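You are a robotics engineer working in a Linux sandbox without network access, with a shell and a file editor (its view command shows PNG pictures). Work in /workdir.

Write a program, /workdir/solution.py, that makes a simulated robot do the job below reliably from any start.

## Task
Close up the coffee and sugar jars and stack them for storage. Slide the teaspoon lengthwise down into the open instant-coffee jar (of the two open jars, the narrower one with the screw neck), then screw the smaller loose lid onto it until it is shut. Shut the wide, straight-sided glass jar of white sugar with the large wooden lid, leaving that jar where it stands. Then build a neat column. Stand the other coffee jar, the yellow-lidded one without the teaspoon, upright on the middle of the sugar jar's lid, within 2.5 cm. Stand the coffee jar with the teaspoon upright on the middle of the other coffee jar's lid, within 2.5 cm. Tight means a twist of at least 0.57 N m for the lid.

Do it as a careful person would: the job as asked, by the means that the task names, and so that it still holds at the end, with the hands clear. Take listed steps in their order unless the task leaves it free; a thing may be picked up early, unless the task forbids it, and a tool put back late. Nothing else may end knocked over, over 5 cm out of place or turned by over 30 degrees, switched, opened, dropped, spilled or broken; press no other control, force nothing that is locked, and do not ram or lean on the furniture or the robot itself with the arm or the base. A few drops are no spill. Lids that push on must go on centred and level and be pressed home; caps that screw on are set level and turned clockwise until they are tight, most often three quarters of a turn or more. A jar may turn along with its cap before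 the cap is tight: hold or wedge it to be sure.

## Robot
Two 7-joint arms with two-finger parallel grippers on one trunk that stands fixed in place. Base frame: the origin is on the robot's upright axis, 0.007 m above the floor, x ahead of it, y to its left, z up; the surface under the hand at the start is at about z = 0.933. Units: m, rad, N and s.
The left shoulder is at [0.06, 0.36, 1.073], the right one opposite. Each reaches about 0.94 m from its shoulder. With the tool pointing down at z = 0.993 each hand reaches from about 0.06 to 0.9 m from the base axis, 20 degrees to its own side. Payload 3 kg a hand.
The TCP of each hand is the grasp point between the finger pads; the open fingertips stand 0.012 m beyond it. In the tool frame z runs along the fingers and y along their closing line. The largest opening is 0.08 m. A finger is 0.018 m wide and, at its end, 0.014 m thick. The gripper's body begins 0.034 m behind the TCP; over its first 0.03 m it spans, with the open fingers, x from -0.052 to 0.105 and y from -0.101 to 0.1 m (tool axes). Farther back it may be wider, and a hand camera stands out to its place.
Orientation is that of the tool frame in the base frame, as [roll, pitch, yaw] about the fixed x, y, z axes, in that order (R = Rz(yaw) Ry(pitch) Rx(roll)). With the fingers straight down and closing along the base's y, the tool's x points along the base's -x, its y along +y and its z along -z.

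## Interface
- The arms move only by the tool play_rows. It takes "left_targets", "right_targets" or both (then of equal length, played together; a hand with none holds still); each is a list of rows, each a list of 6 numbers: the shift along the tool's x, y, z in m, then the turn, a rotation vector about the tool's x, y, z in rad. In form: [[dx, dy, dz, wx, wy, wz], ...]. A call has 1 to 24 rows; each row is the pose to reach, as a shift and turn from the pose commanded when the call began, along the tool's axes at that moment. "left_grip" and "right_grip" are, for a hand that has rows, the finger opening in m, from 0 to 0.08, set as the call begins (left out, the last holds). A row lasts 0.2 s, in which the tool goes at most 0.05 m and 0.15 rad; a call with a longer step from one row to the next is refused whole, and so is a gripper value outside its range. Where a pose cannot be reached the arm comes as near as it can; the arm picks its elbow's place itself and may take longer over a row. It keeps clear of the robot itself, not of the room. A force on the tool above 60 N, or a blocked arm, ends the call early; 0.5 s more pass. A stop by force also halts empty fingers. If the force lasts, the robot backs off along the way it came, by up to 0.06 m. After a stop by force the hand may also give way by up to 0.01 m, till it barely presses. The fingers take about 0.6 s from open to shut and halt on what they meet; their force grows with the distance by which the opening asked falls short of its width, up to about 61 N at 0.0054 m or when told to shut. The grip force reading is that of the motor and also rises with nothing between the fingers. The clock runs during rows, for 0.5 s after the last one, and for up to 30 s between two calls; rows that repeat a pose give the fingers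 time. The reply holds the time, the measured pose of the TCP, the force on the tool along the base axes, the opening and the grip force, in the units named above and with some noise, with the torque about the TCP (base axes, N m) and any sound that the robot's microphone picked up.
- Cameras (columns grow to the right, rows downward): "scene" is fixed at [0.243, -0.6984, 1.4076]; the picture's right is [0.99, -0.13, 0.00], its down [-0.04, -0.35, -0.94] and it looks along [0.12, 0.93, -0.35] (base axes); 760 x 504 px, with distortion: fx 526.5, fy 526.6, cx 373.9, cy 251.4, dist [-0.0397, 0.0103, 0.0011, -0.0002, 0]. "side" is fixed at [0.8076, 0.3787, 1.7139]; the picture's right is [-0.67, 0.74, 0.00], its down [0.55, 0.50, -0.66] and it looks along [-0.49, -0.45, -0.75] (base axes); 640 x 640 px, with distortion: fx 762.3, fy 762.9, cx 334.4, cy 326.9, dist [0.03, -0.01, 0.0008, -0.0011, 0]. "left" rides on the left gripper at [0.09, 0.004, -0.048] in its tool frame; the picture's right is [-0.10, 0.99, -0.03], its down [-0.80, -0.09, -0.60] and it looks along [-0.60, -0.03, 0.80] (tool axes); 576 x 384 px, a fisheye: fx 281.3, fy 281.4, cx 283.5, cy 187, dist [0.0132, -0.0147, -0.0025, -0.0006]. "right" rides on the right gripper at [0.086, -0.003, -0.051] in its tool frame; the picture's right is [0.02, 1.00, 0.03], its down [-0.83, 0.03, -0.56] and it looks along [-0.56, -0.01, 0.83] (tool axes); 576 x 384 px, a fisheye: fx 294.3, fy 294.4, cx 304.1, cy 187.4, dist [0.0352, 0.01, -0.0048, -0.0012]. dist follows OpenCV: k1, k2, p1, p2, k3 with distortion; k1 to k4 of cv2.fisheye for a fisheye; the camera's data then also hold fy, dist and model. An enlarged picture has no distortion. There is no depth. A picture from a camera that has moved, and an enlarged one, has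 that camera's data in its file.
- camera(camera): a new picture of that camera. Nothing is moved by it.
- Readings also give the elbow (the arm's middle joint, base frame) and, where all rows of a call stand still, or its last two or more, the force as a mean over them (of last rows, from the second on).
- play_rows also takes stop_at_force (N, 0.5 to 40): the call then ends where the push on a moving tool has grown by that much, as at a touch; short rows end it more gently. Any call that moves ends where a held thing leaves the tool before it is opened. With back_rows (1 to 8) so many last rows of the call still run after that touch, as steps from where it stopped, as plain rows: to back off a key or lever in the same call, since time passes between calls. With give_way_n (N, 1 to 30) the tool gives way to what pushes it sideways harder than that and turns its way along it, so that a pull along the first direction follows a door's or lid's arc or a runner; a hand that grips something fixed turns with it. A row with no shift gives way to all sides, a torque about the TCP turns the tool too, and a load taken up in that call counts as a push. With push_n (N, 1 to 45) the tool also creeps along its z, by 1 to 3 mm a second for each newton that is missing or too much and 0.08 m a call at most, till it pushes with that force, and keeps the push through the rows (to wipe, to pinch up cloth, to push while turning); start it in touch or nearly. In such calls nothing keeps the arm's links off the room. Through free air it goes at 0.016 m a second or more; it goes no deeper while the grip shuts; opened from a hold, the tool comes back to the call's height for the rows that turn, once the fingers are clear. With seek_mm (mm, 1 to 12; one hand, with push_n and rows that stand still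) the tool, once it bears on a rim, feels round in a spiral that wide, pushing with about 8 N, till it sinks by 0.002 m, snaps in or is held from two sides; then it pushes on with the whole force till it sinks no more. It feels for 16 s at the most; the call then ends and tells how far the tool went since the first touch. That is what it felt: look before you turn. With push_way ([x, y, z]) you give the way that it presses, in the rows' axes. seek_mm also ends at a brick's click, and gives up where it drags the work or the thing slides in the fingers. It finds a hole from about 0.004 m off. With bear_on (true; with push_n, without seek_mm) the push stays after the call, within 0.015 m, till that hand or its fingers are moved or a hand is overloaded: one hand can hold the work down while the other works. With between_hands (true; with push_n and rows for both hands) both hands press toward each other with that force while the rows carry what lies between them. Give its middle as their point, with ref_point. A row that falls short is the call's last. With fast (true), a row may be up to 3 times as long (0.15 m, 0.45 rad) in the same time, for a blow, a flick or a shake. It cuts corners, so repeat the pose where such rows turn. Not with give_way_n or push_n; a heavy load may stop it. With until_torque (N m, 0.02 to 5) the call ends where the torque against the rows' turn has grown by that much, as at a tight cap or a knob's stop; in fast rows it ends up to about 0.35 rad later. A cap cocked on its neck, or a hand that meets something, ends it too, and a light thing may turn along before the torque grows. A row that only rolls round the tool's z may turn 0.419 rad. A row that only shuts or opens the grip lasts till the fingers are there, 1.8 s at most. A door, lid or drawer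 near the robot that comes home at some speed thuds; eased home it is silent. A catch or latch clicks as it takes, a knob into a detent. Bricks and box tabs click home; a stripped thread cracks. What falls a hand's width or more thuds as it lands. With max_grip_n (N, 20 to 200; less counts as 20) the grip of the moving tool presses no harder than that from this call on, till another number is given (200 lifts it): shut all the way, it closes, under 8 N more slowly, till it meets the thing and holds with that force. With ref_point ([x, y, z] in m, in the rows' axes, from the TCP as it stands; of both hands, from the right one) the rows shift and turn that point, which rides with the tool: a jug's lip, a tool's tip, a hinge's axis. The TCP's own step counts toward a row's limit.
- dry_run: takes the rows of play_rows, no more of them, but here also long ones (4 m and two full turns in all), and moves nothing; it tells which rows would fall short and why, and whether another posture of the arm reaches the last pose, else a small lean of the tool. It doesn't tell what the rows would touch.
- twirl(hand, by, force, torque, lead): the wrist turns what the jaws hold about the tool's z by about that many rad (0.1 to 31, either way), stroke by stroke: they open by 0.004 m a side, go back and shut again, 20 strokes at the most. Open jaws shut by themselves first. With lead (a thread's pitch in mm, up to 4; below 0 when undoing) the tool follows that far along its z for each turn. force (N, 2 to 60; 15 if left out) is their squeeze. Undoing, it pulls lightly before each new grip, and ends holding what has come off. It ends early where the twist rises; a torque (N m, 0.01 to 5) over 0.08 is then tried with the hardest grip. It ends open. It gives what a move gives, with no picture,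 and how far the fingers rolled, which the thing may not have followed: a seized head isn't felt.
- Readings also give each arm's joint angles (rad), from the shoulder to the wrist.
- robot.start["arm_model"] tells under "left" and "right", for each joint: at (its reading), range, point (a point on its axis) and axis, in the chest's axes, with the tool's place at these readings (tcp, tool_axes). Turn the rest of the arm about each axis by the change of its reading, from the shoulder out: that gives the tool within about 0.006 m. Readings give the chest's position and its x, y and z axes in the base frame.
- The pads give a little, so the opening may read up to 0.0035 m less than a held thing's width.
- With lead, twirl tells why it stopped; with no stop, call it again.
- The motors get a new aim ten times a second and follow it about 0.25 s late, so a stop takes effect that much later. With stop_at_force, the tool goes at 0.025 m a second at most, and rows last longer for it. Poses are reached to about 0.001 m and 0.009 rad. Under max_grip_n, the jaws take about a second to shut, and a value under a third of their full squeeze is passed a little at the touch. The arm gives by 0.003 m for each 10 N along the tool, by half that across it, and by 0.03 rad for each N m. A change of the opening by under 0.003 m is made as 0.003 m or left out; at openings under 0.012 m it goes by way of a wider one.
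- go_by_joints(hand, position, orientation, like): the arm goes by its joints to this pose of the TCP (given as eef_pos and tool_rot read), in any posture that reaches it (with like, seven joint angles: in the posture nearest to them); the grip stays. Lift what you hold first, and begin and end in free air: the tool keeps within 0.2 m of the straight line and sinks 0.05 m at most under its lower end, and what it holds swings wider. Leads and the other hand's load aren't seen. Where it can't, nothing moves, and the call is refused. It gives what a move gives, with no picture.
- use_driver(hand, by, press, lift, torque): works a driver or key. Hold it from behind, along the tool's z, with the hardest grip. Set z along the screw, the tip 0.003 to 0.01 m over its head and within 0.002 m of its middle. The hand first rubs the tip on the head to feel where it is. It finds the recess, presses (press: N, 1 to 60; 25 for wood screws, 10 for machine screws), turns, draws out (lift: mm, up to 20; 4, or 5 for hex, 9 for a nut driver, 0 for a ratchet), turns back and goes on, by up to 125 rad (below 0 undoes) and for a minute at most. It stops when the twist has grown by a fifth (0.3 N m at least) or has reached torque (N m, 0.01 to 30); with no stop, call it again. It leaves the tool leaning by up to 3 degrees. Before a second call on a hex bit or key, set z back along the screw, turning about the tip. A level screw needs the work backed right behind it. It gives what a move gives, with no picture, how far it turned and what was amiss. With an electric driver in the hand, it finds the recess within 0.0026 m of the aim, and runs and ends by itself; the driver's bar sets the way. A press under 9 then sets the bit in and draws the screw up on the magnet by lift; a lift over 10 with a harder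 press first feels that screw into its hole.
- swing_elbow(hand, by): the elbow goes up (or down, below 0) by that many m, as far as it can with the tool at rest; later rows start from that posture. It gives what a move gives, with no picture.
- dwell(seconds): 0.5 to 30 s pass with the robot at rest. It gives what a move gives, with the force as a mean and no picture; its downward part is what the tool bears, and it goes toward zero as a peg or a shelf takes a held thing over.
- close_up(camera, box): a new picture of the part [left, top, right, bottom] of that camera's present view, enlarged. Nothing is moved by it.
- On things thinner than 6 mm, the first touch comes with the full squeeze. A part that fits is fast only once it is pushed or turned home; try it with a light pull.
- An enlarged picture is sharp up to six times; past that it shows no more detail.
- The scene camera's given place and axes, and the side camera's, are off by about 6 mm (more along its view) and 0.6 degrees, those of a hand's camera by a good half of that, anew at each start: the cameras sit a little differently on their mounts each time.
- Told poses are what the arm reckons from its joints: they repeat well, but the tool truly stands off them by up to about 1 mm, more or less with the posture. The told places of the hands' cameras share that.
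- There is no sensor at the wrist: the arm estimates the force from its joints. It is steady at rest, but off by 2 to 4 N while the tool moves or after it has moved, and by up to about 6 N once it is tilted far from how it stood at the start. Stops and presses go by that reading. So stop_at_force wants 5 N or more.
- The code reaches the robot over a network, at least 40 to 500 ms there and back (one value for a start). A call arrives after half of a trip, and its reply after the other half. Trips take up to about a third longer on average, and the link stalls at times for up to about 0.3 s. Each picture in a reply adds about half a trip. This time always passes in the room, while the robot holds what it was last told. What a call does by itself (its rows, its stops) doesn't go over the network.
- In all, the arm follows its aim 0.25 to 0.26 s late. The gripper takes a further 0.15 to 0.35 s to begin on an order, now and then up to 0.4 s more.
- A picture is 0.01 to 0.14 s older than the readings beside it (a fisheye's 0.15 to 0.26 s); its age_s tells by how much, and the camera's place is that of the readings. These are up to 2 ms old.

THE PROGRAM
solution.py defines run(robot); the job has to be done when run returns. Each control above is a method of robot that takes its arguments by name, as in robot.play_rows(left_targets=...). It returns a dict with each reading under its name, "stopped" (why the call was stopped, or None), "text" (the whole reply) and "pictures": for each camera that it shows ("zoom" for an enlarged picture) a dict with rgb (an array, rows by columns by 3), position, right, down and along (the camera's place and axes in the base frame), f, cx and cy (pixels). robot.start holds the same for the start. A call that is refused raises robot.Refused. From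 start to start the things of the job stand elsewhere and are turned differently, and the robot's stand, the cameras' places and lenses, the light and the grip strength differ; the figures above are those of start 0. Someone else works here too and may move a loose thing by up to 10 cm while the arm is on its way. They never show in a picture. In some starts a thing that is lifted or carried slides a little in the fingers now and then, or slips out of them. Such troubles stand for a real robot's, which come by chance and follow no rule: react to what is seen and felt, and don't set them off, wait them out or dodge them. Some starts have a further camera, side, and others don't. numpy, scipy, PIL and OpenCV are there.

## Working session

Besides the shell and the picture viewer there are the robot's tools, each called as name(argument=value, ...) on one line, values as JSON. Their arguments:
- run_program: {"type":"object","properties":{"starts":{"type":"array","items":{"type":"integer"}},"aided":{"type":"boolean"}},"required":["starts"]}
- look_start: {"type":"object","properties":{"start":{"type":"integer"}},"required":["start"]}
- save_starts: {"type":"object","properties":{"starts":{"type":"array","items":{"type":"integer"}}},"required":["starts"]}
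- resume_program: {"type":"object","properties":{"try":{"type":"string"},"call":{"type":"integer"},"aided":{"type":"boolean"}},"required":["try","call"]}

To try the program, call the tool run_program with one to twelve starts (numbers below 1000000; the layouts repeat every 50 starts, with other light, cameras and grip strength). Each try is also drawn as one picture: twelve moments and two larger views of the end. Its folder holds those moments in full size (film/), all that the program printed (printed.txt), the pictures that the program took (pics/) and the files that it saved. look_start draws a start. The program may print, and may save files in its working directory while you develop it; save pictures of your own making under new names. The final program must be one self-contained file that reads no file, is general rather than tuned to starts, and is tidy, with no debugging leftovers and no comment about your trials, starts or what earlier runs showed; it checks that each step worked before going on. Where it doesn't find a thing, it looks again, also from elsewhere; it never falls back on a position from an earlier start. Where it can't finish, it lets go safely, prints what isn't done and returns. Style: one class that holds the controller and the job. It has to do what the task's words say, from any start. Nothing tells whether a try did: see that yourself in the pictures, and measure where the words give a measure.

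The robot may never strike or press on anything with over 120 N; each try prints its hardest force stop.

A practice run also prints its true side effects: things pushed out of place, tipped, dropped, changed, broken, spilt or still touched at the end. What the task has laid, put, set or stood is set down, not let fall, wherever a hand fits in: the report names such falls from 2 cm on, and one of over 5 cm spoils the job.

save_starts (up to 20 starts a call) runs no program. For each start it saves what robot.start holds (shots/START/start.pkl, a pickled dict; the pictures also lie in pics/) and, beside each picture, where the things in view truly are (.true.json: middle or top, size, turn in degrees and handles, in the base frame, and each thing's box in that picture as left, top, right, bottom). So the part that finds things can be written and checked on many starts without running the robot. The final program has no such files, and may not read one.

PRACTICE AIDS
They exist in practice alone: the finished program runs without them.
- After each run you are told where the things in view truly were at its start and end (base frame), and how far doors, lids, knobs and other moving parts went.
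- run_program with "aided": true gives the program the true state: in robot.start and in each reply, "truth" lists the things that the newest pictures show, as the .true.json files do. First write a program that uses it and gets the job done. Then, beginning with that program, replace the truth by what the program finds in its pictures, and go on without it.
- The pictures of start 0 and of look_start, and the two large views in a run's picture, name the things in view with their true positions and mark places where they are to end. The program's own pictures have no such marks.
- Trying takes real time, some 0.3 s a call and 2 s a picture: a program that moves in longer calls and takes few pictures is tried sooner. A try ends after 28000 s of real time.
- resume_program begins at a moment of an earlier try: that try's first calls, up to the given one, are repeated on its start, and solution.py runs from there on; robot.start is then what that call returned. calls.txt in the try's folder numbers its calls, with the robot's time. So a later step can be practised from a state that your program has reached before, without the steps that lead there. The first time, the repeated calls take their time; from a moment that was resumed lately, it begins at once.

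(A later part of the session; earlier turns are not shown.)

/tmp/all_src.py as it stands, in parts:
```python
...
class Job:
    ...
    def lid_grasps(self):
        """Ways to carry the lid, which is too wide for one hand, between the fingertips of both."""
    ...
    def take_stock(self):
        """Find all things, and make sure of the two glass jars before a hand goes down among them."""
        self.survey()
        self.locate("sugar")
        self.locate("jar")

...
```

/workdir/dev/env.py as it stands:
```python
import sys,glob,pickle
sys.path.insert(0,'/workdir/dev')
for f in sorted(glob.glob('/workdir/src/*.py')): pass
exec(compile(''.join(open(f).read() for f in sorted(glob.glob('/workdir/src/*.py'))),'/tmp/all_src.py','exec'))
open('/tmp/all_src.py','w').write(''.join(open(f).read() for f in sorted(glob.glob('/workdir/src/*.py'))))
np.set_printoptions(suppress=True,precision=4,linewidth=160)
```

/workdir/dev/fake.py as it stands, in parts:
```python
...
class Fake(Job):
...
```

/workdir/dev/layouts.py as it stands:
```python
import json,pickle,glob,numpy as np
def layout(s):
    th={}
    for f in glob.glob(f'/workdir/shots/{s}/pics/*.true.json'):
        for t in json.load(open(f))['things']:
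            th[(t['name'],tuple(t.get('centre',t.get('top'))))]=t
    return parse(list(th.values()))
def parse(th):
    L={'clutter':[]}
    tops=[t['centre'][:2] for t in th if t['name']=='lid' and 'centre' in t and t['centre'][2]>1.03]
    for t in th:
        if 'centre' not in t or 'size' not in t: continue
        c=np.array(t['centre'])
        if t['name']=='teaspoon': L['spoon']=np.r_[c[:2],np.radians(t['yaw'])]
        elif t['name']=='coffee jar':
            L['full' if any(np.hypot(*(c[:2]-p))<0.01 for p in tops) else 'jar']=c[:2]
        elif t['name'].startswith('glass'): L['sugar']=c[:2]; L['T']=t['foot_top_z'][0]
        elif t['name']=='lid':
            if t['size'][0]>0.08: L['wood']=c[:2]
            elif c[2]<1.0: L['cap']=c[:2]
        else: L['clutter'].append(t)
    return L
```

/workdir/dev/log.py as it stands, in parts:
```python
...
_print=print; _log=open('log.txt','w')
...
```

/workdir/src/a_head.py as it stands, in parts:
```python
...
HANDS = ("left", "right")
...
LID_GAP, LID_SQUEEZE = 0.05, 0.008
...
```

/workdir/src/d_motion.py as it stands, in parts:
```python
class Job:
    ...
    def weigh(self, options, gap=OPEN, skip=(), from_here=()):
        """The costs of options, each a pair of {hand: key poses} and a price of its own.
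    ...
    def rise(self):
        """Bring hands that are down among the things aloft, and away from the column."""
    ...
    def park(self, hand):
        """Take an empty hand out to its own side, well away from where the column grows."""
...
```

```bash
cd /workdir && cat src/e_look.py; cat src/b_arm.py; cat dev/why.py
```

```text
    # ------------------------------------------------------------ what is known of the scene

    def top_of(self, name):
        """The middle of a standing thing's top, or of a lying thing's outline."""
        look = self.looks[name]
        return self.things[name] + [0, 0, SIZES[look][1] if look in SIZES else np.median(PROFILES[look][:, 2])]

    def on_table(self, name):
        return name not in self.things or bool(self.things[name][2] < self.table + 0.05)

    def place(self, name, foot):
        """Take a thing to stand about there, and forget where it stood before."""
        self.things[name], slot = np.array(foot, float), SLOT[name]
        keep = np.eye(len(self.doubt))
        keep[slot:slot + 3] = 0
        keep[slot + 2, SLOT["table"]] = 1
        self.doubt = keep @ self.doubt @ keep.T
        self.doubt[slot:slot + 3, slot:slot + 3] += np.diag([0.015, 0.015, 0.001]) ** 2

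    def correct(self, slopes, error, noise):
        """Kalman update of mounts, table and things. Tells whether the measurement was credible."""
        rows = np.zeros((len(error), len(self.doubt)))
        for name, slope in slopes.items():
            rows[:, SLOT[name]:SLOT[name] + slope.shape[1]] = slope
        trust = np.linalg.inv(rows @ self.doubt @ rows.T + noise)
        if error @ trust @ error > 25:
            return False
        gain = self.doubt @ rows.T @ trust
        change, self.doubt = gain @ error, self.doubt - gain @ rows @ self.doubt
        self.table += change[SLOT["table"]]
        for group in (self.mount, self.things):
            for name, value in group.items():
                group[name] = value + change[SLOT[name]:SLOT[name] + len(value)]
        return True

    def sight(self, view, name, reach):
        """Where a view shows a thing, within reach of its known place: x, y and turn. None if it doesn't."""
        foot, look, fits = self.things[name], self.looks[name], []
        if look in PROFILES:
            for flip, along in itertools.product((0, np.pi), (0, -0.025, 0.025)) if look == "spoon" else [(0, 0)]:
                slide = along * compass(self.yaws[name])
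                outlines = partial(lying_outlines, look, foot + [*slide, 0], self.yaws[name] + flip)
                change, scores = fit_outline(view, outlines, (reach, reach, reach))
                sides_and_head = np.maximum(0, scores.reshape(3, -1).mean(1))
                fits.append((np.cbrt(sides_and_head.prod()), *(slide + change[:2]),
                             flip + change[2] / PROFILES[look][-1, 0]))
        else:
            change, scores = fit_outline(view, partial(round_outlines, look, foot, view["eye"]), (reach, reach, 0))
            fits.append((scores.mean(), *change[:2], 0.0))
        quality, *change = max(fits)
        self.seen(view, name, np.array(change), quality)
        return np.array(change) if quality > PLAIN_ENOUGH[look] else None

    def measure(self, picture, name, noise):
        """Improve the place of a thing, and the camera's mount, by a picture. Tells whether it shows the thing."""
        view, tool = self.view_of(picture), picture["tool"]
        change = self.sight(view, name, 0.014 if self.on_table(name) else 0.044)
        if change is None:
            return False
        self.yaws[name] += change[2]
        ray = self.top_of(name) - view["eye"]
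        flatten = np.c_[np.eye(2), -ray[:2] / ray[2]]
        by_mount = flatten @ np.c_[-tool, np.cross(np.eye(3), ray) @ tool]
        return self.correct({name: flatten, picture["hand"]: by_mount}, change[:2], noise ** 2 * flatten @ flatten.T)

    # ------------------------------------------------------------ looking

    def lens_of(self, hand):
        """The data of a hand's camera, with its pose in the tool frame."""
        view, tool = view_from(self.now["pictures"][hand]), self.tool_axes(hand)
        return dict(view, eye=(view["eye"] - self.reading(hand, "eef_pos")) @ tool, axes=tool.T @ view["axes"])

    def view_of(self, picture):
        return view_from(picture, *(self.mount[picture["hand"]].reshape(2, 3) @ picture["tool"].T))

    def picture(self, hand, point=None, radius=0.0):
        """A picture by a hand at rest: the whole, or enlarged around a point."""
        self.call("dwell", seconds=0.5)
        lens, tool = self.lenses[hand], self.tool_axes(hand)
        if point is None:
            return dict(self.call("camera", camera=hand)["pictures"][hand], hand=hand, tool=tool)
        point, size = (point - self.reading(hand, "eef_pos")) @ tool, np.array(lens["rgb"].shape[1::-1])
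        half = min(lens["f"] * radius / np.linalg.norm(point - lens["eye"]), size[1] / 2)
        middle = np.clip(project(lens, point), half, size - half)
        box = np.r_[middle - half, middle + half].astype(int).tolist()
        return dict(self.call("close_up", camera=hand, box=box)["pictures"]["zoom"], hand=hand, tool=tool)

    def look_at(self, point, distance, slants, leans, price):
        """Turn a hand's camera on a point; a hand that holds something does so itself. Returns the hand.

        The slant is that of the line of sight, and the lean its angle from the fingers.
        """
        options, posts = [], [post for post in self.posts() if np.linalg.norm(post[:2] - point[:2]) > 0.04]
        for hand, heading, slant, lean in itertools.product(self.held or HANDS, HEADINGS, slants, leans):
            eye = point + distance * np.r_[np.sin(slant) * compass(heading), np.cos(slant)]
            pose = pose_at(eye, heading, lean - slant, self.lenses[hand]["eye"])
            pose[2] = max(pose[2], self.table + CLEAR + 0.04 + LOADS.get(self.held.get(hand), 0.0))
            blocked = ramp(post_clearance(np.linspace(point, eye, 9)[None, 3:], 0, posts)[0], 0.07, 0)
            options.append(({hand: [pose]}, price(heading) + 5 * slant + 8 * blocked + 0.5 * (hand in self.parked)))
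        return next(iter(self.begin(options, "look at the table")))

    def survey(self, lost=None):
        """Find the loose things on the table. While one is missing, look again from other places."""
        for shift in ((0, 0), (0.1, 0.07), (-0.05, -0.09)):
            pictures = []
            for x, y, best in VIEWPOINTS + (((*self.things[lost][:2], np.pi),) if lost else ()):
                with contextlib.suppress(Blocked):
                    hand = self.look_at(np.array([x + shift[0], y + shift[1], self.table]), 0.52, (0,), (0.45,),
                                        lambda heading: 4 * np.sin(heading - best) ** 2)
                    pictures.append(self.picture(hand))
            missing = self.find_things(pictures, lost) if pictures else list(self.looks)
            if not missing:
                return
        raise Trouble("not in sight: " + ", ".join(NAMES[name] for name in missing))

    def find_things(self, pictures, lost):
        """Place the things on the table, and the lost one last. Returns those that the pictures don't show."""
        cues = [cues_of(self.view_of(picture), self.table) for picture in pictures]
        wanted = [name for name in self.looks if self.on_table(name) and name not in (lost, *self.held.values())
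                  and (name != "sugar" or self.on_table("wood"))] + [lost] * bool(lost)
        for name in list(wanted):
            looks = ("full", "fallen") if self.looks[name] in ("full", "fallen") else (self.looks[name],)
            if any(self.find(name, look, pictures, cues, wanted) for look in looks):
                wanted.remove(name)
        bare = cue_map([self.view_of(picture) for picture in pictures], cues, "table", self.table, self.posts(wanted))
        self.room, self.to_clutter = table_maps(bare, list(self.things.values()))
        return wanted

    def find(self, name, look, pictures, cues, unplaced):
        """Place a thing where the pictures agree on that look, near the others. Tells whether they do."""
        taken = [place for other, place in self.things.items() if other not in (*unplaced, *self.held.values())]
        views, yaws = [self.view_of(picture) for picture in pictures], np.zeros(MAP.shape[:2])
        if look in PROFILES:
            votes, yaws = lying_likeness(views, cues, look, self.table, self.posts(unplaced))
        else:
            votes = vote(views, [likeness(view, cue, look, self.table) for view, cue in zip(views, cues)],
                         self.table + SIZES[look][1])
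        among = distance_map(list(self.things.values())) * len(self.things) / (0.5 + 0.25 * len(self.things))
        votes *= (distance_map(taken) > 0.05) / (1 + among ** 4)
        odds = votes * (votes > LIKE_ENOUGH[look])
        if name in self.things:
            moved = distance_map(self.things[name])
            odds *= 1 + ramp(moved, 0.3, 0.1) + 4 * ramp(moved, 0.05, 0.02)
        for place in (place for other, place in self.not_at if other == name):
            odds *= np.where(distance_map(place) < 0.05, 0.2, 1)
        self.voted(name + look[:2], votes)
        if not odds.any():
            return False
        best = np.unravel_index(odds.argmax(), odds.shape)
        self.place(name, np.r_[MAP[best], self.table])
        self.looks[name], self.yaws[name] = look, yaws[best]
        for picture, view in zip(pictures, views):
            if look in ("wood", "cap", "full") and coverage(view, self.top_of(name)[2])[best] > 0.45:
                self.measure(picture, name, 0.0012)
        return True

    def inspect(self, name):
        """Measure a thing from two sides. Tells whether it is about where it was thought to be."""
        headings, seen = [], 0
        slants = (0.1, 0.4, 0.8, 1.1) if self.looks[name] in ("wood", "cap", "full") else (0.1, 0.2)
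        while seen < 2 and len(headings) - seen < 2:
            top = self.top_of(name)
            hand = self.look_at(top, max(0.2, self.table + 0.385 - top[2]), slants, (0.28, 0.5),
                                lambda heading: sum(1 + np.cos(heading - other) for other in headings[-1:]))
            seen += self.measure(self.picture(hand, top, 0.11 if self.looks[name] in PROFILES else 0.075), name, 0.0005)
            headings.append(self.aim[hand][3])
        return seen == 2

    def locate(self, name):
        """Measure a thing's place. Where it isn't as expected, search the table for it."""
        for _ in range(4):
            if self.inspect(name):
                return
            self.not_at.append((name, self.things[name]))
            self.survey(lost=name)
        raise Trouble(f"the {NAMES[name]} cannot be made out")

    def still_there(self, hand, name):
        """Whether the hand that hovers over a thing sees it in its known place."""
        view = self.view_of(self.picture(hand, self.top_of(name), 0.1 if self.looks[name] in PROFILES else 0.065))
        change = self.sight(view, name, 0.012)
        return change is not None and np.hypot(*change[:2]) < 0.004 + 2 * self.doubt.diagonal()[SLOT["table"]] ** 0.5

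    def spoon_in_jar(self):
        """Whether, from two sides, something shows against the plain floor of the open jar."""
        foot, around = self.things["jar"], AROUND / 4
        for side in (0.0, np.pi):
            hand = self.look_at(foot, 0.385, (0.05,), (0.28, 0.5), lambda heading: 1 + np.sin(heading - side))
            view = self.view_of(self.picture(hand, foot, 0.13))
            floor = sample(view, blur(view["tones"][..., 0], 0.0016 * view["f"]),
                           foot + np.dstack([around.real, around.imag, np.zeros(around.shape)]))
            self.floor(np.percentile(np.abs(floor - blur(floor, 3))[abs(around) < 0.022], 92))
            if np.percentile(np.abs(floor - blur(floor, 3))[abs(around) < 0.022], 92) < 0.055:
                return False
        return True

# ---------------------------------------------------------------- arm model

def arm_from(model, chest):
    """An arm's model as arrays in the base frame."""
    axes = np.array(model["axis"], float)
    axes /= np.linalg.norm(axes, axis=1, keepdims=True)
    return {"at": np.array(model["at"]), "range": np.array(model["range"]), "axes": axes,
            "skew": np.array([np.cross(np.eye(3), axis) for axis in axes]),
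            "points": np.array(model["point"]) + chest, "tcp": np.array(model["tcp"]) + chest,
            "tool": Rotation.from_matrix(np.array(model["tool_axes"]).T).as_matrix()}


def forward(arm, q):
    """TCP, tool axes, joint points and joint axes for each row of joint angles."""
    turn, shift = np.broadcast_to(np.eye(3), (len(q), 3, 3)), np.zeros((len(q), 3))
    points, axes = [], []
    for angle, point, axis, skew in zip((q - arm["at"]).T, arm["points"], arm["axes"], arm["skew"]):
        points.append(turn @ point + shift)
        axes.append(turn @ axis)
        angle = angle[:, None, None]
        turn = turn @ (np.eye(3) + np.sin(angle) * skew + (1 - np.cos(angle)) * (skew @ skew))
        shift = points[-1] - turn @ point
    return turn @ arm["tcp"] + shift, turn @ arm["tool"], np.stack(points, 1), np.stack(axes, 1)


def inverse(arm, q, poses, rounds, relax=0.0):
    """Least-change joint angles for the poses, and the error that is left."""
    want = axes_of(poses)
    low, high = arm["range"].T
    for left in range(rounds, -1, -1):
        tcp, tool, points, axes = forward(arm, q)
        error = np.hstack([poses[:, :3] - tcp, 0.5 * np.cross(tool, want, axis=1).sum(2)])
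        if not left:
            return q, np.linalg.norm(error * [1, 1, 1, 0.2, 0.2, 0.2], axis=1)
        jac_t = np.concatenate([np.cross(axes, tcp[:, None] - points), axes], 2)
        jac = jac_t.transpose(0, 2, 1)
        ease = -relax * ((2 * q - low - high) / (high - low))[..., None] ** 7
        step = (ease + jac_t @ np.linalg.solve(jac @ jac_t + 1e-4 * np.eye(6),
                                               error[..., None] - jac @ ease))[..., 0]
        step /= np.maximum(1, np.abs(step).max(1, keepdims=True) / 0.4)
        q = np.clip(q + step, low, high)


def first_posture(arm, poses, swivel):
    """Elbow-up joint angles for the poses, with the elbow swung sideways by about swivel."""
    hand = np.sign(arm["axes"][0, 2])
    wrist = poses[:, :3] - 0.2 * axes_of(poses)[:, :, 2] - arm["points"][0]
    bearing = np.arctan2(wrist[:, 1], wrist[:, 0])
    q = np.tile([0, -0.1, 0, 1.7, 0, 1.6, 0], (len(poses), 1))
    q[:, 0], q[:, 2] = hand * bearing - swivel, swivel
    middle = arm["range"][6].mean()
    q[:, 6] = middle + wrap(hand * (bearing + np.pi - poses[:, 3]) - middle)
    q, _ = inverse(arm, np.clip(q, *arm["range"].T), poses, 14, relax=0.5)
    return inverse(arm, q, poses, 2)


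def on_the_way(start, end, lift, share):
    """The posture at that share of the way from start to end, the shoulder lifting in between."""
    return start + share * (end - start) - lift * np.minimum(1, 2 - np.abs(4 * share - 2)) * np.eye(7)[1]


def arm_balls(arm, q, gap):
    """Centres and radii of balls that cover fingers (the first four), hand and arm."""
    tcp, tool, points, axes = forward(arm, q)
    fingers = [(0, s * (gap / 2 + out), z, r) for s in (1, -1)
               for out, z, r in ((0.006, 0.002, 0.011), (0.014, -0.022, 0.014))]
    local = np.vstack([fingers, HAND_BALLS])
    shoulder, upper, elbow, wrist = points[:, 0], points[:, 2], points[:, 3], points[:, 4]
    fore = axes[:, 4] * np.sign(np.sum(axes[:, 4] * (wrist - elbow), 1, keepdims=True))
    links = [(shoulder + f * (upper - shoulder), 0.075) for f in (0.5, 0.8)]
    links += [(elbow, 0.10), (wrist, 0.06)]
    links += [(wrist - d * fore, 0.065) for d in (0.2, 0.27, 0.33)]
    links += [(wrist - d * fore + s * axes[:, 5], 0.055) for d in (0, 0.1) for s in (-0.06, 0.06)]
    centres = tcp[:, None] + local[:, :3] @ tool.transpose(0, 2, 1)
    return (np.concatenate([centres, np.stack([c for c, _ in links], 1)], 1),
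            np.r_[local[:, 3], [r for _, r in links]])


def strain(arm, q):
    """How awkward postures are: near a joint's end, stretched, or with the shoulder's bulge toward the table."""
    spare = np.minimum(q - arm["range"][:, 0], np.r_[SHOULDER_LIMIT, arm["range"][1:, 1]] - q).min(1)
    return (np.maximum(0, 1 - spare / 0.35) ** 2 * 6 + HOPELESS * ((spare < 0.02) | (q[:, 3] < 0.62))
            + np.maximum(0, (0.95 - q[:, 3]) / 0.35) ** 2 * 3)


def post_clearance(centres, radii, posts):
    """Least distance of each set of balls from upright cylinders (x, y, radius, top)."""
    least = np.full(len(centres), 1.0)
    for x, y, radius, top in posts:
        out = np.maximum(np.hypot(centres[..., 0] - x, centres[..., 1] - y) - radius, 0)
        least = np.minimum(least, (np.hypot(out, np.maximum(centres[..., 2] - top, 0)) - radii).min(1))
    return least


def ball_clearance(centres, radii, others, other_radii):
    """Least distance between each set of balls and another set."""
    apart = np.linalg.norm(centres[:, :, None] - others[:, None], axis=-1)
    return (apart - radii[:, None] - other_radii).min((1, 2))


def crowding(clearance, comfortable=0.04):
    """The cost of passing something at that distance."""
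    return 10 * np.maximum(0, 1 - clearance / comfortable) ** 2 + HOPELESS * (clearance < 0.004)

import sys; ARGS=sys.argv[1:]; __name__='m'
exec(open('/workdir/dev/fake.py').read())
from collections import Counter
def terms(s,hand,q,gap,skip,beside):
    arm=s.arms[hand]; c,r=arm_balls(arm,q,gap); x,y,z=arm["points"][0]; ob=[(x,y,0.09,z+0.09),(x,-y,.13,z+.07),MAST]
    t={'base':post_clearance(c[:,:LINKS],r[:LINKS],ob),'table':(c[:,LINKS:,2]-r[LINKS:]).min(1)-s.table,'cam':ball_clearance(c,r,s.fixed_cameras[None],0.07)}
    for n in SIZES:
        if n in s.things and n not in s.held.values():
            p=[(*s.things[n][:2],SIZES[n][0],s.top_of(n)[2])]
            if n not in skip: t[n+'-hand']=post_clearance(c[:,:WRIST],r[:WRIST],p)
            t[n+'-arm']=post_clearance(c[:,WRIST:],r[WRIST:],p)
    if beside is not None: t['other']=ball_clearance(c,r,arm_balls(s.arms[OTHER[hand]],beside[None],gap)[0][:,4:],r[4:])
    return {k:float(v[0]) for k,v in t.items()}
old=Job.plan
def plan(s,options,purpose,gap=OPEN,skip=(),from_here=()):
    try: return old(s,options,purpose,gap,skip,from_here)
    except Trouble:
        _print('FAIL',purpose,{k:v[:2].round(2).tolist() for k,v in s.things.items()},s.held,s.fixed_cameras.round(2).tolist())
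        for hand in HANDS:
            P=[o[0][hand] for o in options if hand in o[0]]
            if not len(P): continue
            if not from_here: P=[[s.aloft(hand,p[0]),*p,s.aloft(hand,p[-1])] for p in P]
            P=np.array(P,float)
            other=OTHER[hand]; beside=(s.reading(other,'joint angles') if other in s.held else s.rests.get(other)) if len(options[0][0])==1 else None
            C=Counter(); fp=first_posture; cost=[]; Q=[]
            for sw in (0,-.7,.7):
                globals()['first_posture']=lambda a,p,w: fp(a,p,0*w+sw)
                c,q=s.rate(hand,P,gap,skip,beside,hand in from_here); cost+=list(c); Q+=list(q)
            globals()['first_posture']=fp; P=np.tile(P,(3,1,1))
            for c,q,p in zip(cost,Q,P):
                why='ok' if c<50 else 'flight?'
                if c>=50:
                  for k in range(len(q)):
                    t=terms(s,hand,q[k:k+1],gap,skip,beside); m=min(t,key=t.get)
                    if inverse(s.arms[hand],q[k:k+1],p[k:k+1],0)[1][0]>0.002: why=f'reach@{k}'; break
                    if strain(s.arms[hand],q[k:k+1])[0]>=100: why=f'strain@{k}'; break
                    if t[m]<0.004: why=f'{m}@{k}'; break
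                C[why]+=1
            _print('  ',hand,dict(C.most_common(7)),'price',round(min(o[1] for o in options if hand in o[0])))
        if purpose!='look at the table': raise KeyboardInterrupt
        raise
Job.plan=plan
for a in ARGS:
    try: Fake(int(a)).run()
    except KeyboardInterrupt: pass
```

```bash
cd /workdir && cat dev/fake.py; (time python3 dev/why.py 46 49) 2>&1 | tail -30
```

```text
import os; os.environ['OMP_NUM_THREADS']=os.environ['OPENBLAS_NUM_THREADS']='1'
exec(open('/workdir/dev/env.py').read())
cv2.setNumThreads(1)
from layouts import layout
import time,sys,traceback
CAPS={0:(.539,.237),9:(.669,.199),11:(.76,.265),13:(.717,.159),20:(.517,.187),24:(.76,.168),46:(.842,.287)}
SHOTS=sorted(int(d) for d in os.listdir('/workdir/shots'))
RAD=dict(wood=.05,cap=.033,full=.04,sugar=.05,jar=.04,spoon=.015)
def pts(L,n): return L[n][:2]+np.outer([-.06,0,.06],compass(L[n][2])) if n=='spoon' else L[n][None,:2]
def gapto(L,n): return min(np.linalg.norm(pts(L,n)[:,None]-pts(L,o),axis=2).min()-RAD[n]-RAD[o] for o in NAMES if o!=n)
def make(k):
    """k<50: the layout itself; else a variant with other cameras, distance and a moved thing"""
    L=layout(k%50); rng=np.random.default_rng(k)
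    if k%50 in CAPS: L['cap']=np.array(CAPS[k%50])
    if 'cap' not in L:
        while True:
            L['cap']=np.array([L['full'][0]+rng.uniform(-0.05,0.03),rng.uniform(0.13,0.32)])
            if gapto(L,'cap')>0.035: break
    L['edge']=min(pts(L,n)[:,0].min()-RAD[n] for n in NAMES)-0.02; L['shot']=k
    if k>=50:
        L['shot']=rng.choice(SHOTS)
        d=np.array([rng.uniform(0.17,0.58)-L['edge'] if rng.random()<0.4 else 0,rng.uniform(-.04,.04)])
        for n in NAMES: L[n]=L[n].copy(); L[n][:2]+=d
        for t in L['clutter']: t['centre']=list(np.array(t['centre'])+[*d,0])
        L['edge']+=d[0]
        for n in rng.choice(list(NAMES),2,replace=False):
            was=L[n].copy()
            for _ in range(50):
                L[n]=was.copy(); L[n][:2]+=rng.uniform(.03,.1)*compass(rng.uniform(0,7))
                if n=='spoon': L[n][2]=rng.uniform(0,7)
                if gapto(L,n)>0.02 and pts(L,n)[:,0].min()-RAD[n]>L['edge'] and all(np.linalg.norm(L[n][:2]-t['centre'][:2])>crad(t,L)+RAD[n] for t in L['clutter']): break
            else: L[n]=was
    return L
def crad(t,L): return np.mean(sorted(t['size'])[:2])/2 if t['foot_top_z'][1]-L['T']>0.1 else np.mean(sorted(t['size'])[1:])/2
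class FakeRobot:
    class Refused(Exception): pass
    def __init__(s,st): s.start=st
say=lambda *a: SAID.append(a[0]); SAID=[]; _print=print; print=lambda *a: None
class Fake(Job):
    n=''
    def __init__(s,k):
        s.L=L=make(k); super().__init__(FakeRobot(pickle.load(open(f"/workdir/shots/{L['shot']}/start.pkl",'rb'))))
        s.log=[]; s.calls=0; s.cl=1; s.offtable=set()
    def picture(s,hand,point=None,radius=0):
        lens,tool=s.lenses[hand],s.tool_axes(hand)
        return dict(lens,eye=s.reading(hand,'eef_pos')+tool@lens['eye'],axes=tool@lens['axes'],hand=hand,tool=tool)
    def view_of(s,p): return p
    def measure(s,*a): return True
    def still_there(s,*a): return True
    def spoon_in_jar(s): return True
    def twist(s,h): pass
    def push_down(s,h): pass
    def find_things(s,pictures,lost):
        L=s.L; s.table=L['T']; missing=[]
        for n in NAMES:
            c=on_map(sum(coverage(p,L['T']+SIZES.get(n,(0,0))[1]) for p in pictures),L[n][:2])
            if c<1.0: missing.append(n); s.log.append(('unseen-'+n,50))
            else: s.place(n,np.r_[L[n][:2],L['T']])
        s.yaws['spoon']=L['spoon'][2]
        bare=(MAP[...,0]>L['edge'])&(MAP[...,0]<L['edge']+0.78)&(sum(coverage(p,L['T']) for p in pictures)>0.05)
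        for t in L['clutter']: bare&=np.linalg.norm(MAP-t['centre'][:2],axis=-1)>crad(t,L)
        bare&=np.linalg.norm(MAP-[L['edge']+0.68,-0.2],axis=-1)>0.19
        s.room,s.to_clutter=table_maps(np.float32(bare),list(s.things.values()))
        return missing
    def note(s,p,c):
        if 'park' not in p or c.min()>5: s.log.append((p,c.min()))
    def carry(s,name,foot,make_room=True):
        if not make_room: s.log.append(('SHIFT-'+name,99))
        super().carry(name,foot,make_room)
    def drag_lid(s,p): s.log.append(('DRAG',99)); super().drag_lid(p)
    def setq(s,h,q):
        tcp,tool,_,_=forward(s.arms[h],q[None]); s.now[h+'_joint angles']=q; s.now[h+'_eef_pos']=tcp[0]; s.now[h+'_tool_rot']=roll_pitch_yaw(tool[0])
        if h in s.held and tcp[0,0]<s.L['edge']: s.offtable.add(s.held[h])
        c,r=arm_balls(s.arms[h],q[None],0.08)
        for t in s.L['clutter']:
            d=post_clearance(c,r,[(*t['centre'][:2],crad(t,s.L),t['foot_top_z'][1])])[0]
            if d<s.cl: s.cl=d; s.cln=(t['name'],s.log[-1][0] if s.log else '')
    def call(s,control,**a):
        s.calls+=1; s.now['left_contact_force']=[20,0,0]
        if control=='go_by_joints': s.setq(a['hand'],np.array(a['like']))
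        elif control=='play_rows':
            for h in HANDS:
                if h+'_grip' in a: s.now[h+'_finger_gap']=a[h+'_grip']
                p0,R0=s.aim[h][:3].copy(),s.aim_axes[h]
                for row in a.get(h+'_targets',[]):
                    R=R0@Rotation.from_rotvec(row[3:]).as_matrix(); p=np.r_[p0+R0@row[:3],np.arctan2(R[0,1],-R[1,1]),np.arctan2(R[2,0],-R[2,2])]
                    q,m=inverse(s.arms[h],s.reading(h,'joint angles')[None],p[None],2); s.setq(h,q[0])
                    if m[0]>0.003: return {'stopped':None,'text':'out of reach'}
        return {'stopped':None,'text':''}
    def touch_down(s,hand,height,margin=0):
        s.go({hand:at_height(s.aim[hand],height)}); return 0
    def seize(s,hand,name,*a): s.held[hand]=name; s.now[hand+'_finger_gap']=0.008 if name=='spoon' else 0.065
    def screw_cap(s):
        h=s.hand_on_cap(STROKE); s.go({h:s.aim[h]-[0,0,0.006,STROKE,0]})
    def recover(s):
        if len(SAID)>1: raise KeyboardInterrupt
        super().recover()
def one(k):
    SAID.clear(); j=Fake(k)
    try: j.run()
    except KeyboardInterrupt: pass
    except Exception: SAID.append(traceback.format_exc()[-400:])
    res='ok' if SAID==['The job is done.'] else ('ok-after ' if SAID[-1]=='The job is done.' else 'FAIL ')+SAID[0][14:]+(SAID[-1] if 'File' in SAID[-1] else '')
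    return f"{k} e{j.L['edge']:.2f} {res} | "+' '.join(f"{p.split()[-1]}"+(f":{min(c,99):.0f}" if c!=99 else '') for p,c in j.log if c>9)[:110]+(f" clutter {j.cl:.3f} {j.cln}" if j.cl<0.01 else '')+(f' OFF {j.offtable}' if j.offtable else '')
if __name__=='__main__':
    from multiprocessing import Pool
    ks=[k for a in sys.argv[1:] for k in (range(*map(int,a.split('-'))) if '-' in a else [int(a)])]
    with Pool(2) as P:
        for r in P.imap(one,ks): _print(r,flush=True)
FAIL reach the wooden lid {'wood': [0.68, -0.1], 'full': [0.87, 0.05], 'sugar': [0.74, -0.24], 'jar': [0.68, 0.36]} {} [[-0.02, -0.86, 1.59], [0.19, 0.54, 1.62]]
   left {'reach@5': 571, 'reach@1': 363, 'reach@0': 138, 'strain@0': 105, 'reach@4': 63, 'ok': 50, 'full-arm@2': 18} price 0
   right {'reach@1': 957, 'ok': 253, 'sugar-hand@3': 36, 'strain@0': 30, 'reach@5': 14, 'reach@4': 12, 'reach@0': 12} price 0
FAIL reach the screw cap {'wood': [0.46, -0.16], 'cap': [0.64, 0.24], 'full': [0.66, 0.02], 'sugar': [0.55, 0.0], 'jar': [0.7, -0.36]} {} [[0.32, 0.78, 1.41], [0.84, 0.4, 1.76]]
   left {'ok': 81, 'reach@0': 5, 'strain@0': 3, 'strain@1': 1} price 100
   right {'reach@1': 63, 'strain@0': 25, 'reach@0': 2} price 0

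real	3m44.045s
user	3m42.800s
sys	0m0.951s
```

```bash
cd /workdir; cat src/c_vision.py
```

```text
# ---------------------------------------------------------------- pictures

def view_from(picture, shift=np.zeros(3), turn=np.zeros(3)):
    """A picture with its camera's corrected pose and its tones: brightness, redness, yellowness."""
    red, green, blue = np.moveaxis(np.log(picture["rgb"].astype(np.float32) + 8), -1, 0)
    axes = np.array([picture["right"], picture["down"], picture["along"]]).T
    return dict(picture, eye=picture["position"] + shift, axes=Rotation.from_rotvec(turn).as_matrix() @ axes,
                tones=np.dstack([(red + green) / 2, red - green, green - blue]))


def project(view, points):
    """The pixels at which a view shows the points."""
    x, y, z = np.moveaxis((points - view["eye"]) @ view["axes"], -1, 0)
    scale = 1 / np.maximum(z, 1e-3)
    if view.get("model") == "fisheye":
        out = np.hypot(x, y) + 1e-9
        angle = np.minimum(np.arctan2(out, z), 1.4)
        scale = angle * np.polyval([*view["dist"][::-1], 1], angle ** 2) / out
    return np.stack([view["f"] * x * scale + view["cx"], view.get("fy", view["f"]) * y * scale + view["cy"]], -1)


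def sample(view, image, points, outside=0.0):
    """What an image of that view shows at a two-dimensional array of points."""
    return cv2.remap(image, project(view, points).astype(np.float32), None, cv2.INTER_LINEAR,
                     borderValue=(outside,) * 4)


def plan_view(view, image, height, outside=0.0):
    """The image laid out on the map, for things at that height."""
    return sample(view, image, np.dstack([MAP, np.full(MAP.shape[:2], height)]), outside)


def blur(image, sigma):
    return cv2.GaussianBlur(image, (0, 0), sigma)


def ramp(values, zero, one):
    return np.clip((values - zero) / (one - zero), 0, 1).astype(np.float32)


def cues_of(view, table):
    """For each kind of surface, how much each pixel looks like it."""
    tones, sharp = blur(view["tones"], 1.0), blur(view["tones"][..., 0], 0.6)
    rough = cv2.medianBlur(blur(np.abs(sharp - blur(sharp, 1.5)), 1.0), 5)
    middle = plan_view(view, np.dstack([tones, rough]), table, np.nan)[TABLE_MIDDLE]
    usual = np.median(middle[middle[:, 3] <= np.nanmedian(middle[:, 3])], axis=0)
    bright, red, yellow, rough = np.moveaxis(np.dstack([tones, rough]) - usual, -1, 0)
    darker = cv2.morphologyEx(sharp, cv2.MORPH_BLACKHAT, np.ones((5, 5)))
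    return {"table": (ramp(np.abs(red), 0.09, 0.05) * ramp(np.abs(yellow), 0.35, 0.2) * ramp(bright, -0.7, -0.45)
                      * ramp(rough, 0.014, 0.006)),
            "smooth": ramp(rough, 0.022, 0.008),
            "yellow": ramp(yellow + red, 0.4, 0.7) * ramp(red, -0.15, -0.07) * ramp(bright, -0.5, -0.2),
            "wood": ramp(red + 0.35 * yellow, -0.08, 0.12) * ramp(yellow, 1.3, 0.9) * ramp(bright, -0.7, -0.45),
            "grains": (ramp(rough, 0.002, 0.008) * ramp(yellow + red, 0.22, 0.06) * ramp(bright, -0.8, -0.5)
                       * ramp(blur(ramp(darker, 0.08, 0.3), 3), 0.3, 0.12)),
            "lines": blur(ramp(darker, 0.04, 0.2), 0.8)}


def coverage(view, height):
    """How well a view shows each place of the map: steeply, and above the fingers in the picture."""
    free = np.zeros(view["rgb"].shape[:2], np.float32)
    free[:int(0.68 * len(free))] = 1
    drop = view["eye"][2] - height
    return plan_view(view, free, height) * drop ** 2 / (drop ** 2 + ((MAP - view["eye"][:2]) ** 2).sum(-1))


def vote(views, maps, height):
    """The mean of the views' maps by their coverage, marked down where few of them show a place."""
    weights = np.array([coverage(view, height) for view in views])
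    return (weights * maps).sum(0) / (weights.sum(0) + 1)


def hidden(eye, height, posts):
    """The places of the map, at that height, that upright cylinders hide from an eye."""
    shadow = np.zeros(MAP.shape[:2], np.uint8)
    for x, y, radius, top in posts:
        for scale in np.linspace(1, (eye[2] - height) / max(eye[2] - top, 0.1), 12):
            row, column = (eye[:2] + scale * ([x, y] - eye[:2]) - MAP[0, 0]) / MAP_STEP
            cv2.circle(shadow, (round(column), round(row)), round(scale * (radius + 0.005) / MAP_STEP), 1, -1)
    return shadow > 0


def cue_map(views, cues, cue, height, posts):
    """A cue as all views together show it. What the posts hide from all of them passes for bare table."""
    unseen = np.array([hidden(view["eye"], height, posts) for view in views])
    weights = np.where(unseen, 0.02, 1) * [coverage(view, height) for view in views]
    maps = np.where(unseen, cue != "yellow", [plan_view(view, its[cue], height) for view, its in zip(views, cues)])
    return np.float32((weights * maps).sum(0) / (weights.sum(0) + 0.001))


def patch_mean(layer, patch, factor=1):
    """At each place of the map, the mean of a layer over a patch of its surroundings."""
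    return cv2.filter2D(layer, -1, factor * patch / patch.sum(), borderType=cv2.BORDER_CONSTANT)


def on_map(layer, points):
    cells = np.clip((points[..., :2] - MAP[0, 0]) / MAP_STEP, 0, np.array(layer.shape) - 1).astype(int)
    return layer[cells[..., 0], cells[..., 1]]


def distance_map(places):
    return np.linalg.norm(MAP[:, :, None] - np.reshape(places, (-1, 3))[:, :2], axis=-1).min(2, initial=1.0)


def ring(inner, outer):
    return (np.abs(AROUND) >= inner) & (np.abs(AROUND) <= outer)


def roundness(view, height, inner, outer):
    """How far the edges between two radii run in circles around each place of the map."""
    along_x, along_y = np.gradient(plan_view(view, blur(view["tones"][..., 0], 1.0), height))
    doubled = (along_x + 1j * along_y) ** 2 / (along_x ** 2 + along_y ** 2 + 0.015 ** 2)
    return np.maximum(0, patch_mean(doubled.real, ring(inner, outer), np.cos(2 * np.angle(AROUND)))
                      + patch_mean(doubled.imag, ring(inner, outer), np.sin(2 * np.angle(AROUND))))


def likeness(view, cues, look, foot):
    """A map of how well a round thing with that look, standing at that height, fits a view."""
    def share(cue, height, inner, outer):
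        return np.abs(patch_mean(plan_view(view, cues[cue], foot + height), ring(inner, outer)))

    if look == "cap":
        return share("yellow", 0.015, 0, 0.028) * share("table", 0.015, 0.045, 0.06)
    if look == "full":
        return (share("yellow", 0.155, 0, 0.03) ** 2 * (1 - share("yellow", 0.155, 0.045, 0.06)) ** 2
                * (1 - share("table", 0.03, 0, 0.04)) ** 2)
    if look == "wood":
        return (share("wood", 0.02, 0, 0.045) * share("smooth", 0.02, 0, 0.04) ** 2 * share("table", 0.02, 0.06, 0.075)
                * roundness(view, foot + 0.015, 0.046, 0.056))
    if look == "sugar":
        return share("grains", 0.113, 0, 0.04) * roundness(view, foot + 0.113, 0.041, 0.055) ** 0.5
    return (share("lines", 0.16, 0.025, 0.033) * roundness(view, foot + 0.16, 0.025, 0.034) ** 0.5
            * (1 - share("table", 0.03, 0, 0.035)))


def spoon_likeness(bare, smooth, along, across):
    """A map of how well the teaspoon, laid one way, fits what glints on the table."""
    inside = abs(across) < np.interp(along, *SPOON.T[:2], left=-1, right=-1) + 0.001
    stem, bowl = (1 - patch_mean(smooth, inside & part) for part in (along < 0.015, abs(across) > 0.007))
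    left, right = (patch_mean(bare, (abs(along + 0.022) < 0.028) & (abs(across - aside) < 0.005))
                   for aside in (0.018, -0.018))
    ahead, behind = (patch_mean(smooth, (abs(along - end) < 0.005) & (abs(across) < 0.01)) for end in (0.085, -0.085))
    return stem * bowl * left * right * (0.2 + 0.8 * ahead) * (0.4 + 0.6 * behind)


def fallen_likeness(bare, yellow, along, across):
    """The same for a coffee jar on its side."""
    neck, cap, beyond = (patch_mean(yellow, (abs(along - middle) < half) & (abs(across) < 0.027))
                         for middle, half in ((0.04, 0.008), (0.07, 0.01), (0.093, 0.003)))
    body = 1 - patch_mean(bare, (abs(along + 0.02) < 0.055) & (abs(across) < 0.036))
    return cap ** 2 * body ** 2 * (1 - neck) * (1 - beyond)


def lying_likeness(views, cues, look, table, posts):
    """Maps of how well a lying thing fits the views, and of the way it then points."""
    fit, cue, height = (spoon_likeness, "smooth", 0.005) if look == "spoon" else (fallen_likeness, "yellow", 0.05)
    layers = [ramp(cue_map(views, cues, kind, table + height, posts), 0.15, 0.7) for kind in ("table", cue)]
    yaws = np.radians(np.arange(0, 360, 8))
    maps = [fit(*layers, turned.real, turned.imag) for turned in AROUND * np.exp(-1j * yaws)[:, None, None]]
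    return np.max(maps, axis=0), yaws[np.argmax(maps, axis=0)]


def table_maps(bare, known):
    """Maps of the distance to the table's edge or any mark on it, and of that to strange things
    and unseen places. The known things are left aside."""
    _, labels, sizes, _ = cv2.connectedComponentsWithStats(np.uint8(blur(bare, 2) > 0.6))
    border = cv2.convexHull(cv2.findNonZero(np.uint8(labels == 1 + sizes[1:, -1].argmax())))
    top = cv2.fillConvexPoly(np.zeros_like(bare), border, 1)
    covered = (blur(bare, 1) < 0.3) & (distance_map(known) > 0.075)
    strange = np.uint8(covered * np.maximum.accumulate(cv2.erode(top, np.uint8(ring(0, 0.025))), axis=0))
    _, labels, sizes, _ = cv2.connectedComponentsWithStats(cv2.dilate(strange, np.uint8(ring(0, 0.012))))
    strange &= sizes[labels, 2:4].max(-1) * MAP_STEP > SPECK + 0.024
    return [MAP_STEP * cv2.distanceTransform(np.uint8(free), cv2.DIST_L2, 5) for free in (top * ~covered, 1 - strange)]


def round_outlines(look, foot, eye, changes):
    """The outline of a round thing's top part as seen from eye, for rows of changes in x, y and radius."""
    radius, low, high = OUTLINES[look]
    ways, aside = compass(np.linspace(0, 2 * np.pi, 120, endpoint=False)), eye[:2] - foot[:2]
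    facing = np.clip(0.5 + (ways @ aside - radius) / (0.25 * np.linalg.norm(aside) + 1e-9), 0, 1)
    flat = changes[:, None, :2] + (radius + changes[:, None, 2:]) * ways
    return foot + np.dstack([flat, np.tile(high + facing * (low - high), (len(changes), 1))])


def lying_outlines(look, middle, yaw, changes):
    """The outline of a lying thing, for rows of changes in x, y and the swing of its ends."""
    corners = PROFILES[look]
    run = np.r_[0, np.linalg.norm(np.diff(corners[:, :2], axis=0), axis=1).cumsum()]
    along, half, height = (np.interp(np.linspace(0, run[-1], 60), run, column) for column in corners.T)
    flat = (np.r_[along + 1j * half, (along - 1j * half)[::-1]] * np.exp(1j * (yaw + changes[:, 2:] / along[-1]))
            + changes[:, :1] + 1j * changes[:, 1:2])
    return middle + np.dstack([flat.real, flat.imag, np.tile(np.r_[height, height[::-1]], (len(changes), 1))])


def edge_scores(view, outlines, width):
    """How plainly each point of the outlines follows an edge of that width in pixels, from about 0 to 1."""
    tones = blur(view["tones"], 0.7 * width) * np.float32([1, 3, 1])
    pixels = project(view, outlines)
    along = np.roll(pixels, 1, axis=1) - np.roll(pixels, -1, axis=1)
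    along *= width / (np.linalg.norm(along, axis=2, keepdims=True) + 1e-9)

    def change(way):
        ends = [cv2.remap(tones, (pixels + sign * way).astype(np.float32), None, cv2.INTER_LINEAR,
                          borderValue=(np.nan,) * 4) for sign in (1, -1)]
        return np.linalg.norm(ends[0] - ends[1], axis=2)

    across, lengthwise = change(along[..., ::-1] * [1, -1]), change(along)
    return np.nan_to_num((across - lengthwise) / (across + lengthwise + 0.1))


def fit_outline(view, outlines, reach):
    """The change, within reach, that lays an outline on the edges in a view, and its points' scores."""
    best = np.zeros(3)
    pixel = np.linalg.norm(outlines(best[None]).mean((0, 1)) - view["eye"]) / view["f"]
    for step, counts in ((0.002, np.round(np.array(reach) / 0.002)), (0.0007, (3, 3, 2)), (0.0002, (3, 3, 2))):
        trials = best + step * np.array(list(itertools.product(*(np.arange(-n, n + 1) for n in counts))))
        scores = edge_scores(view, outlines(trials), max(1.2, max(step, 0.0004) / pixel))
        winner = scores.mean(1).argmax()
        best = trials[winner]
    return best, scores[winner]
```

```bash
cd /workdir && cat > dev/t_far.py <<'EOF'
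import sys; ARGS=sys.argv[1:]; __name__='m'
exec(open('/workdir/dev/fake.py').read())
j=Fake(46); j.take_stock(); 
del j.things['spoon'],j.looks['spoon'],j.things['cap'],j.looks['cap']; j.looks['jar']='full'
j.things['jar'][:2]=[.68,.36]
j.rise(); [j.park(h) for h in HANDS]
for t in [(-18,-18),(-28,-28),(-10,-28),(-28,-10),(45,45),(45,-28),(45,-10),(45,-18),(60,-10),(60,-28),(60,45),(60,60),(45,30),(60,30),(70,-18)]:
    LID_TILTS=np.radians([t])
    t0=time.time(); o=j.lid_grasps(); c,_=j.weigh(o,LID_GAP,('wood',))
    _print(t,np.sort(c)[:3].round(1),c.argmin()//3*10-190,c.argmin()%3,round(time.time()-t0,1))
EOF
python3 dev/t_far.py
```

```text
(-18, -18) [100.7 100.7 100.7] -30 0 0.1
(-28, -28) [100.6 100.7 100.7] -180 0 0.1
(-10, -28) [101.9 102.  102. ] -50 0 0.1
(-28, -10) [101.6 101.7 101.7] -180 0 0.1
(45, 45) [100.7 100.7 100.7] -170 0 0.2
(45, -28) [101.7 101.7 101.7] -170 0 0.2
(45, -10) [101.7 101.7 101.7] -170 0 0.2
(45, -18) [101.7 101.7 101.7] -170 0 0.2
(60, -10) [101.6 101.7 101.7] -160 0 0.2
(60, -28) [101.6 101.7 101.7] -160 0 0.2
(60, 45) [101.6 101.7 101.7] -160 0 0.2
(60, 60) [100.6 100.7 100.7] -160 0 0.2
(45, 30) [101.7 101.7 101.7] -170 0 0.2
(60, 30) [101.6 101.7 101.7] -160 0 0.2
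(70, -18) [101.7 101.7 101.7] -160 0 0.2
```

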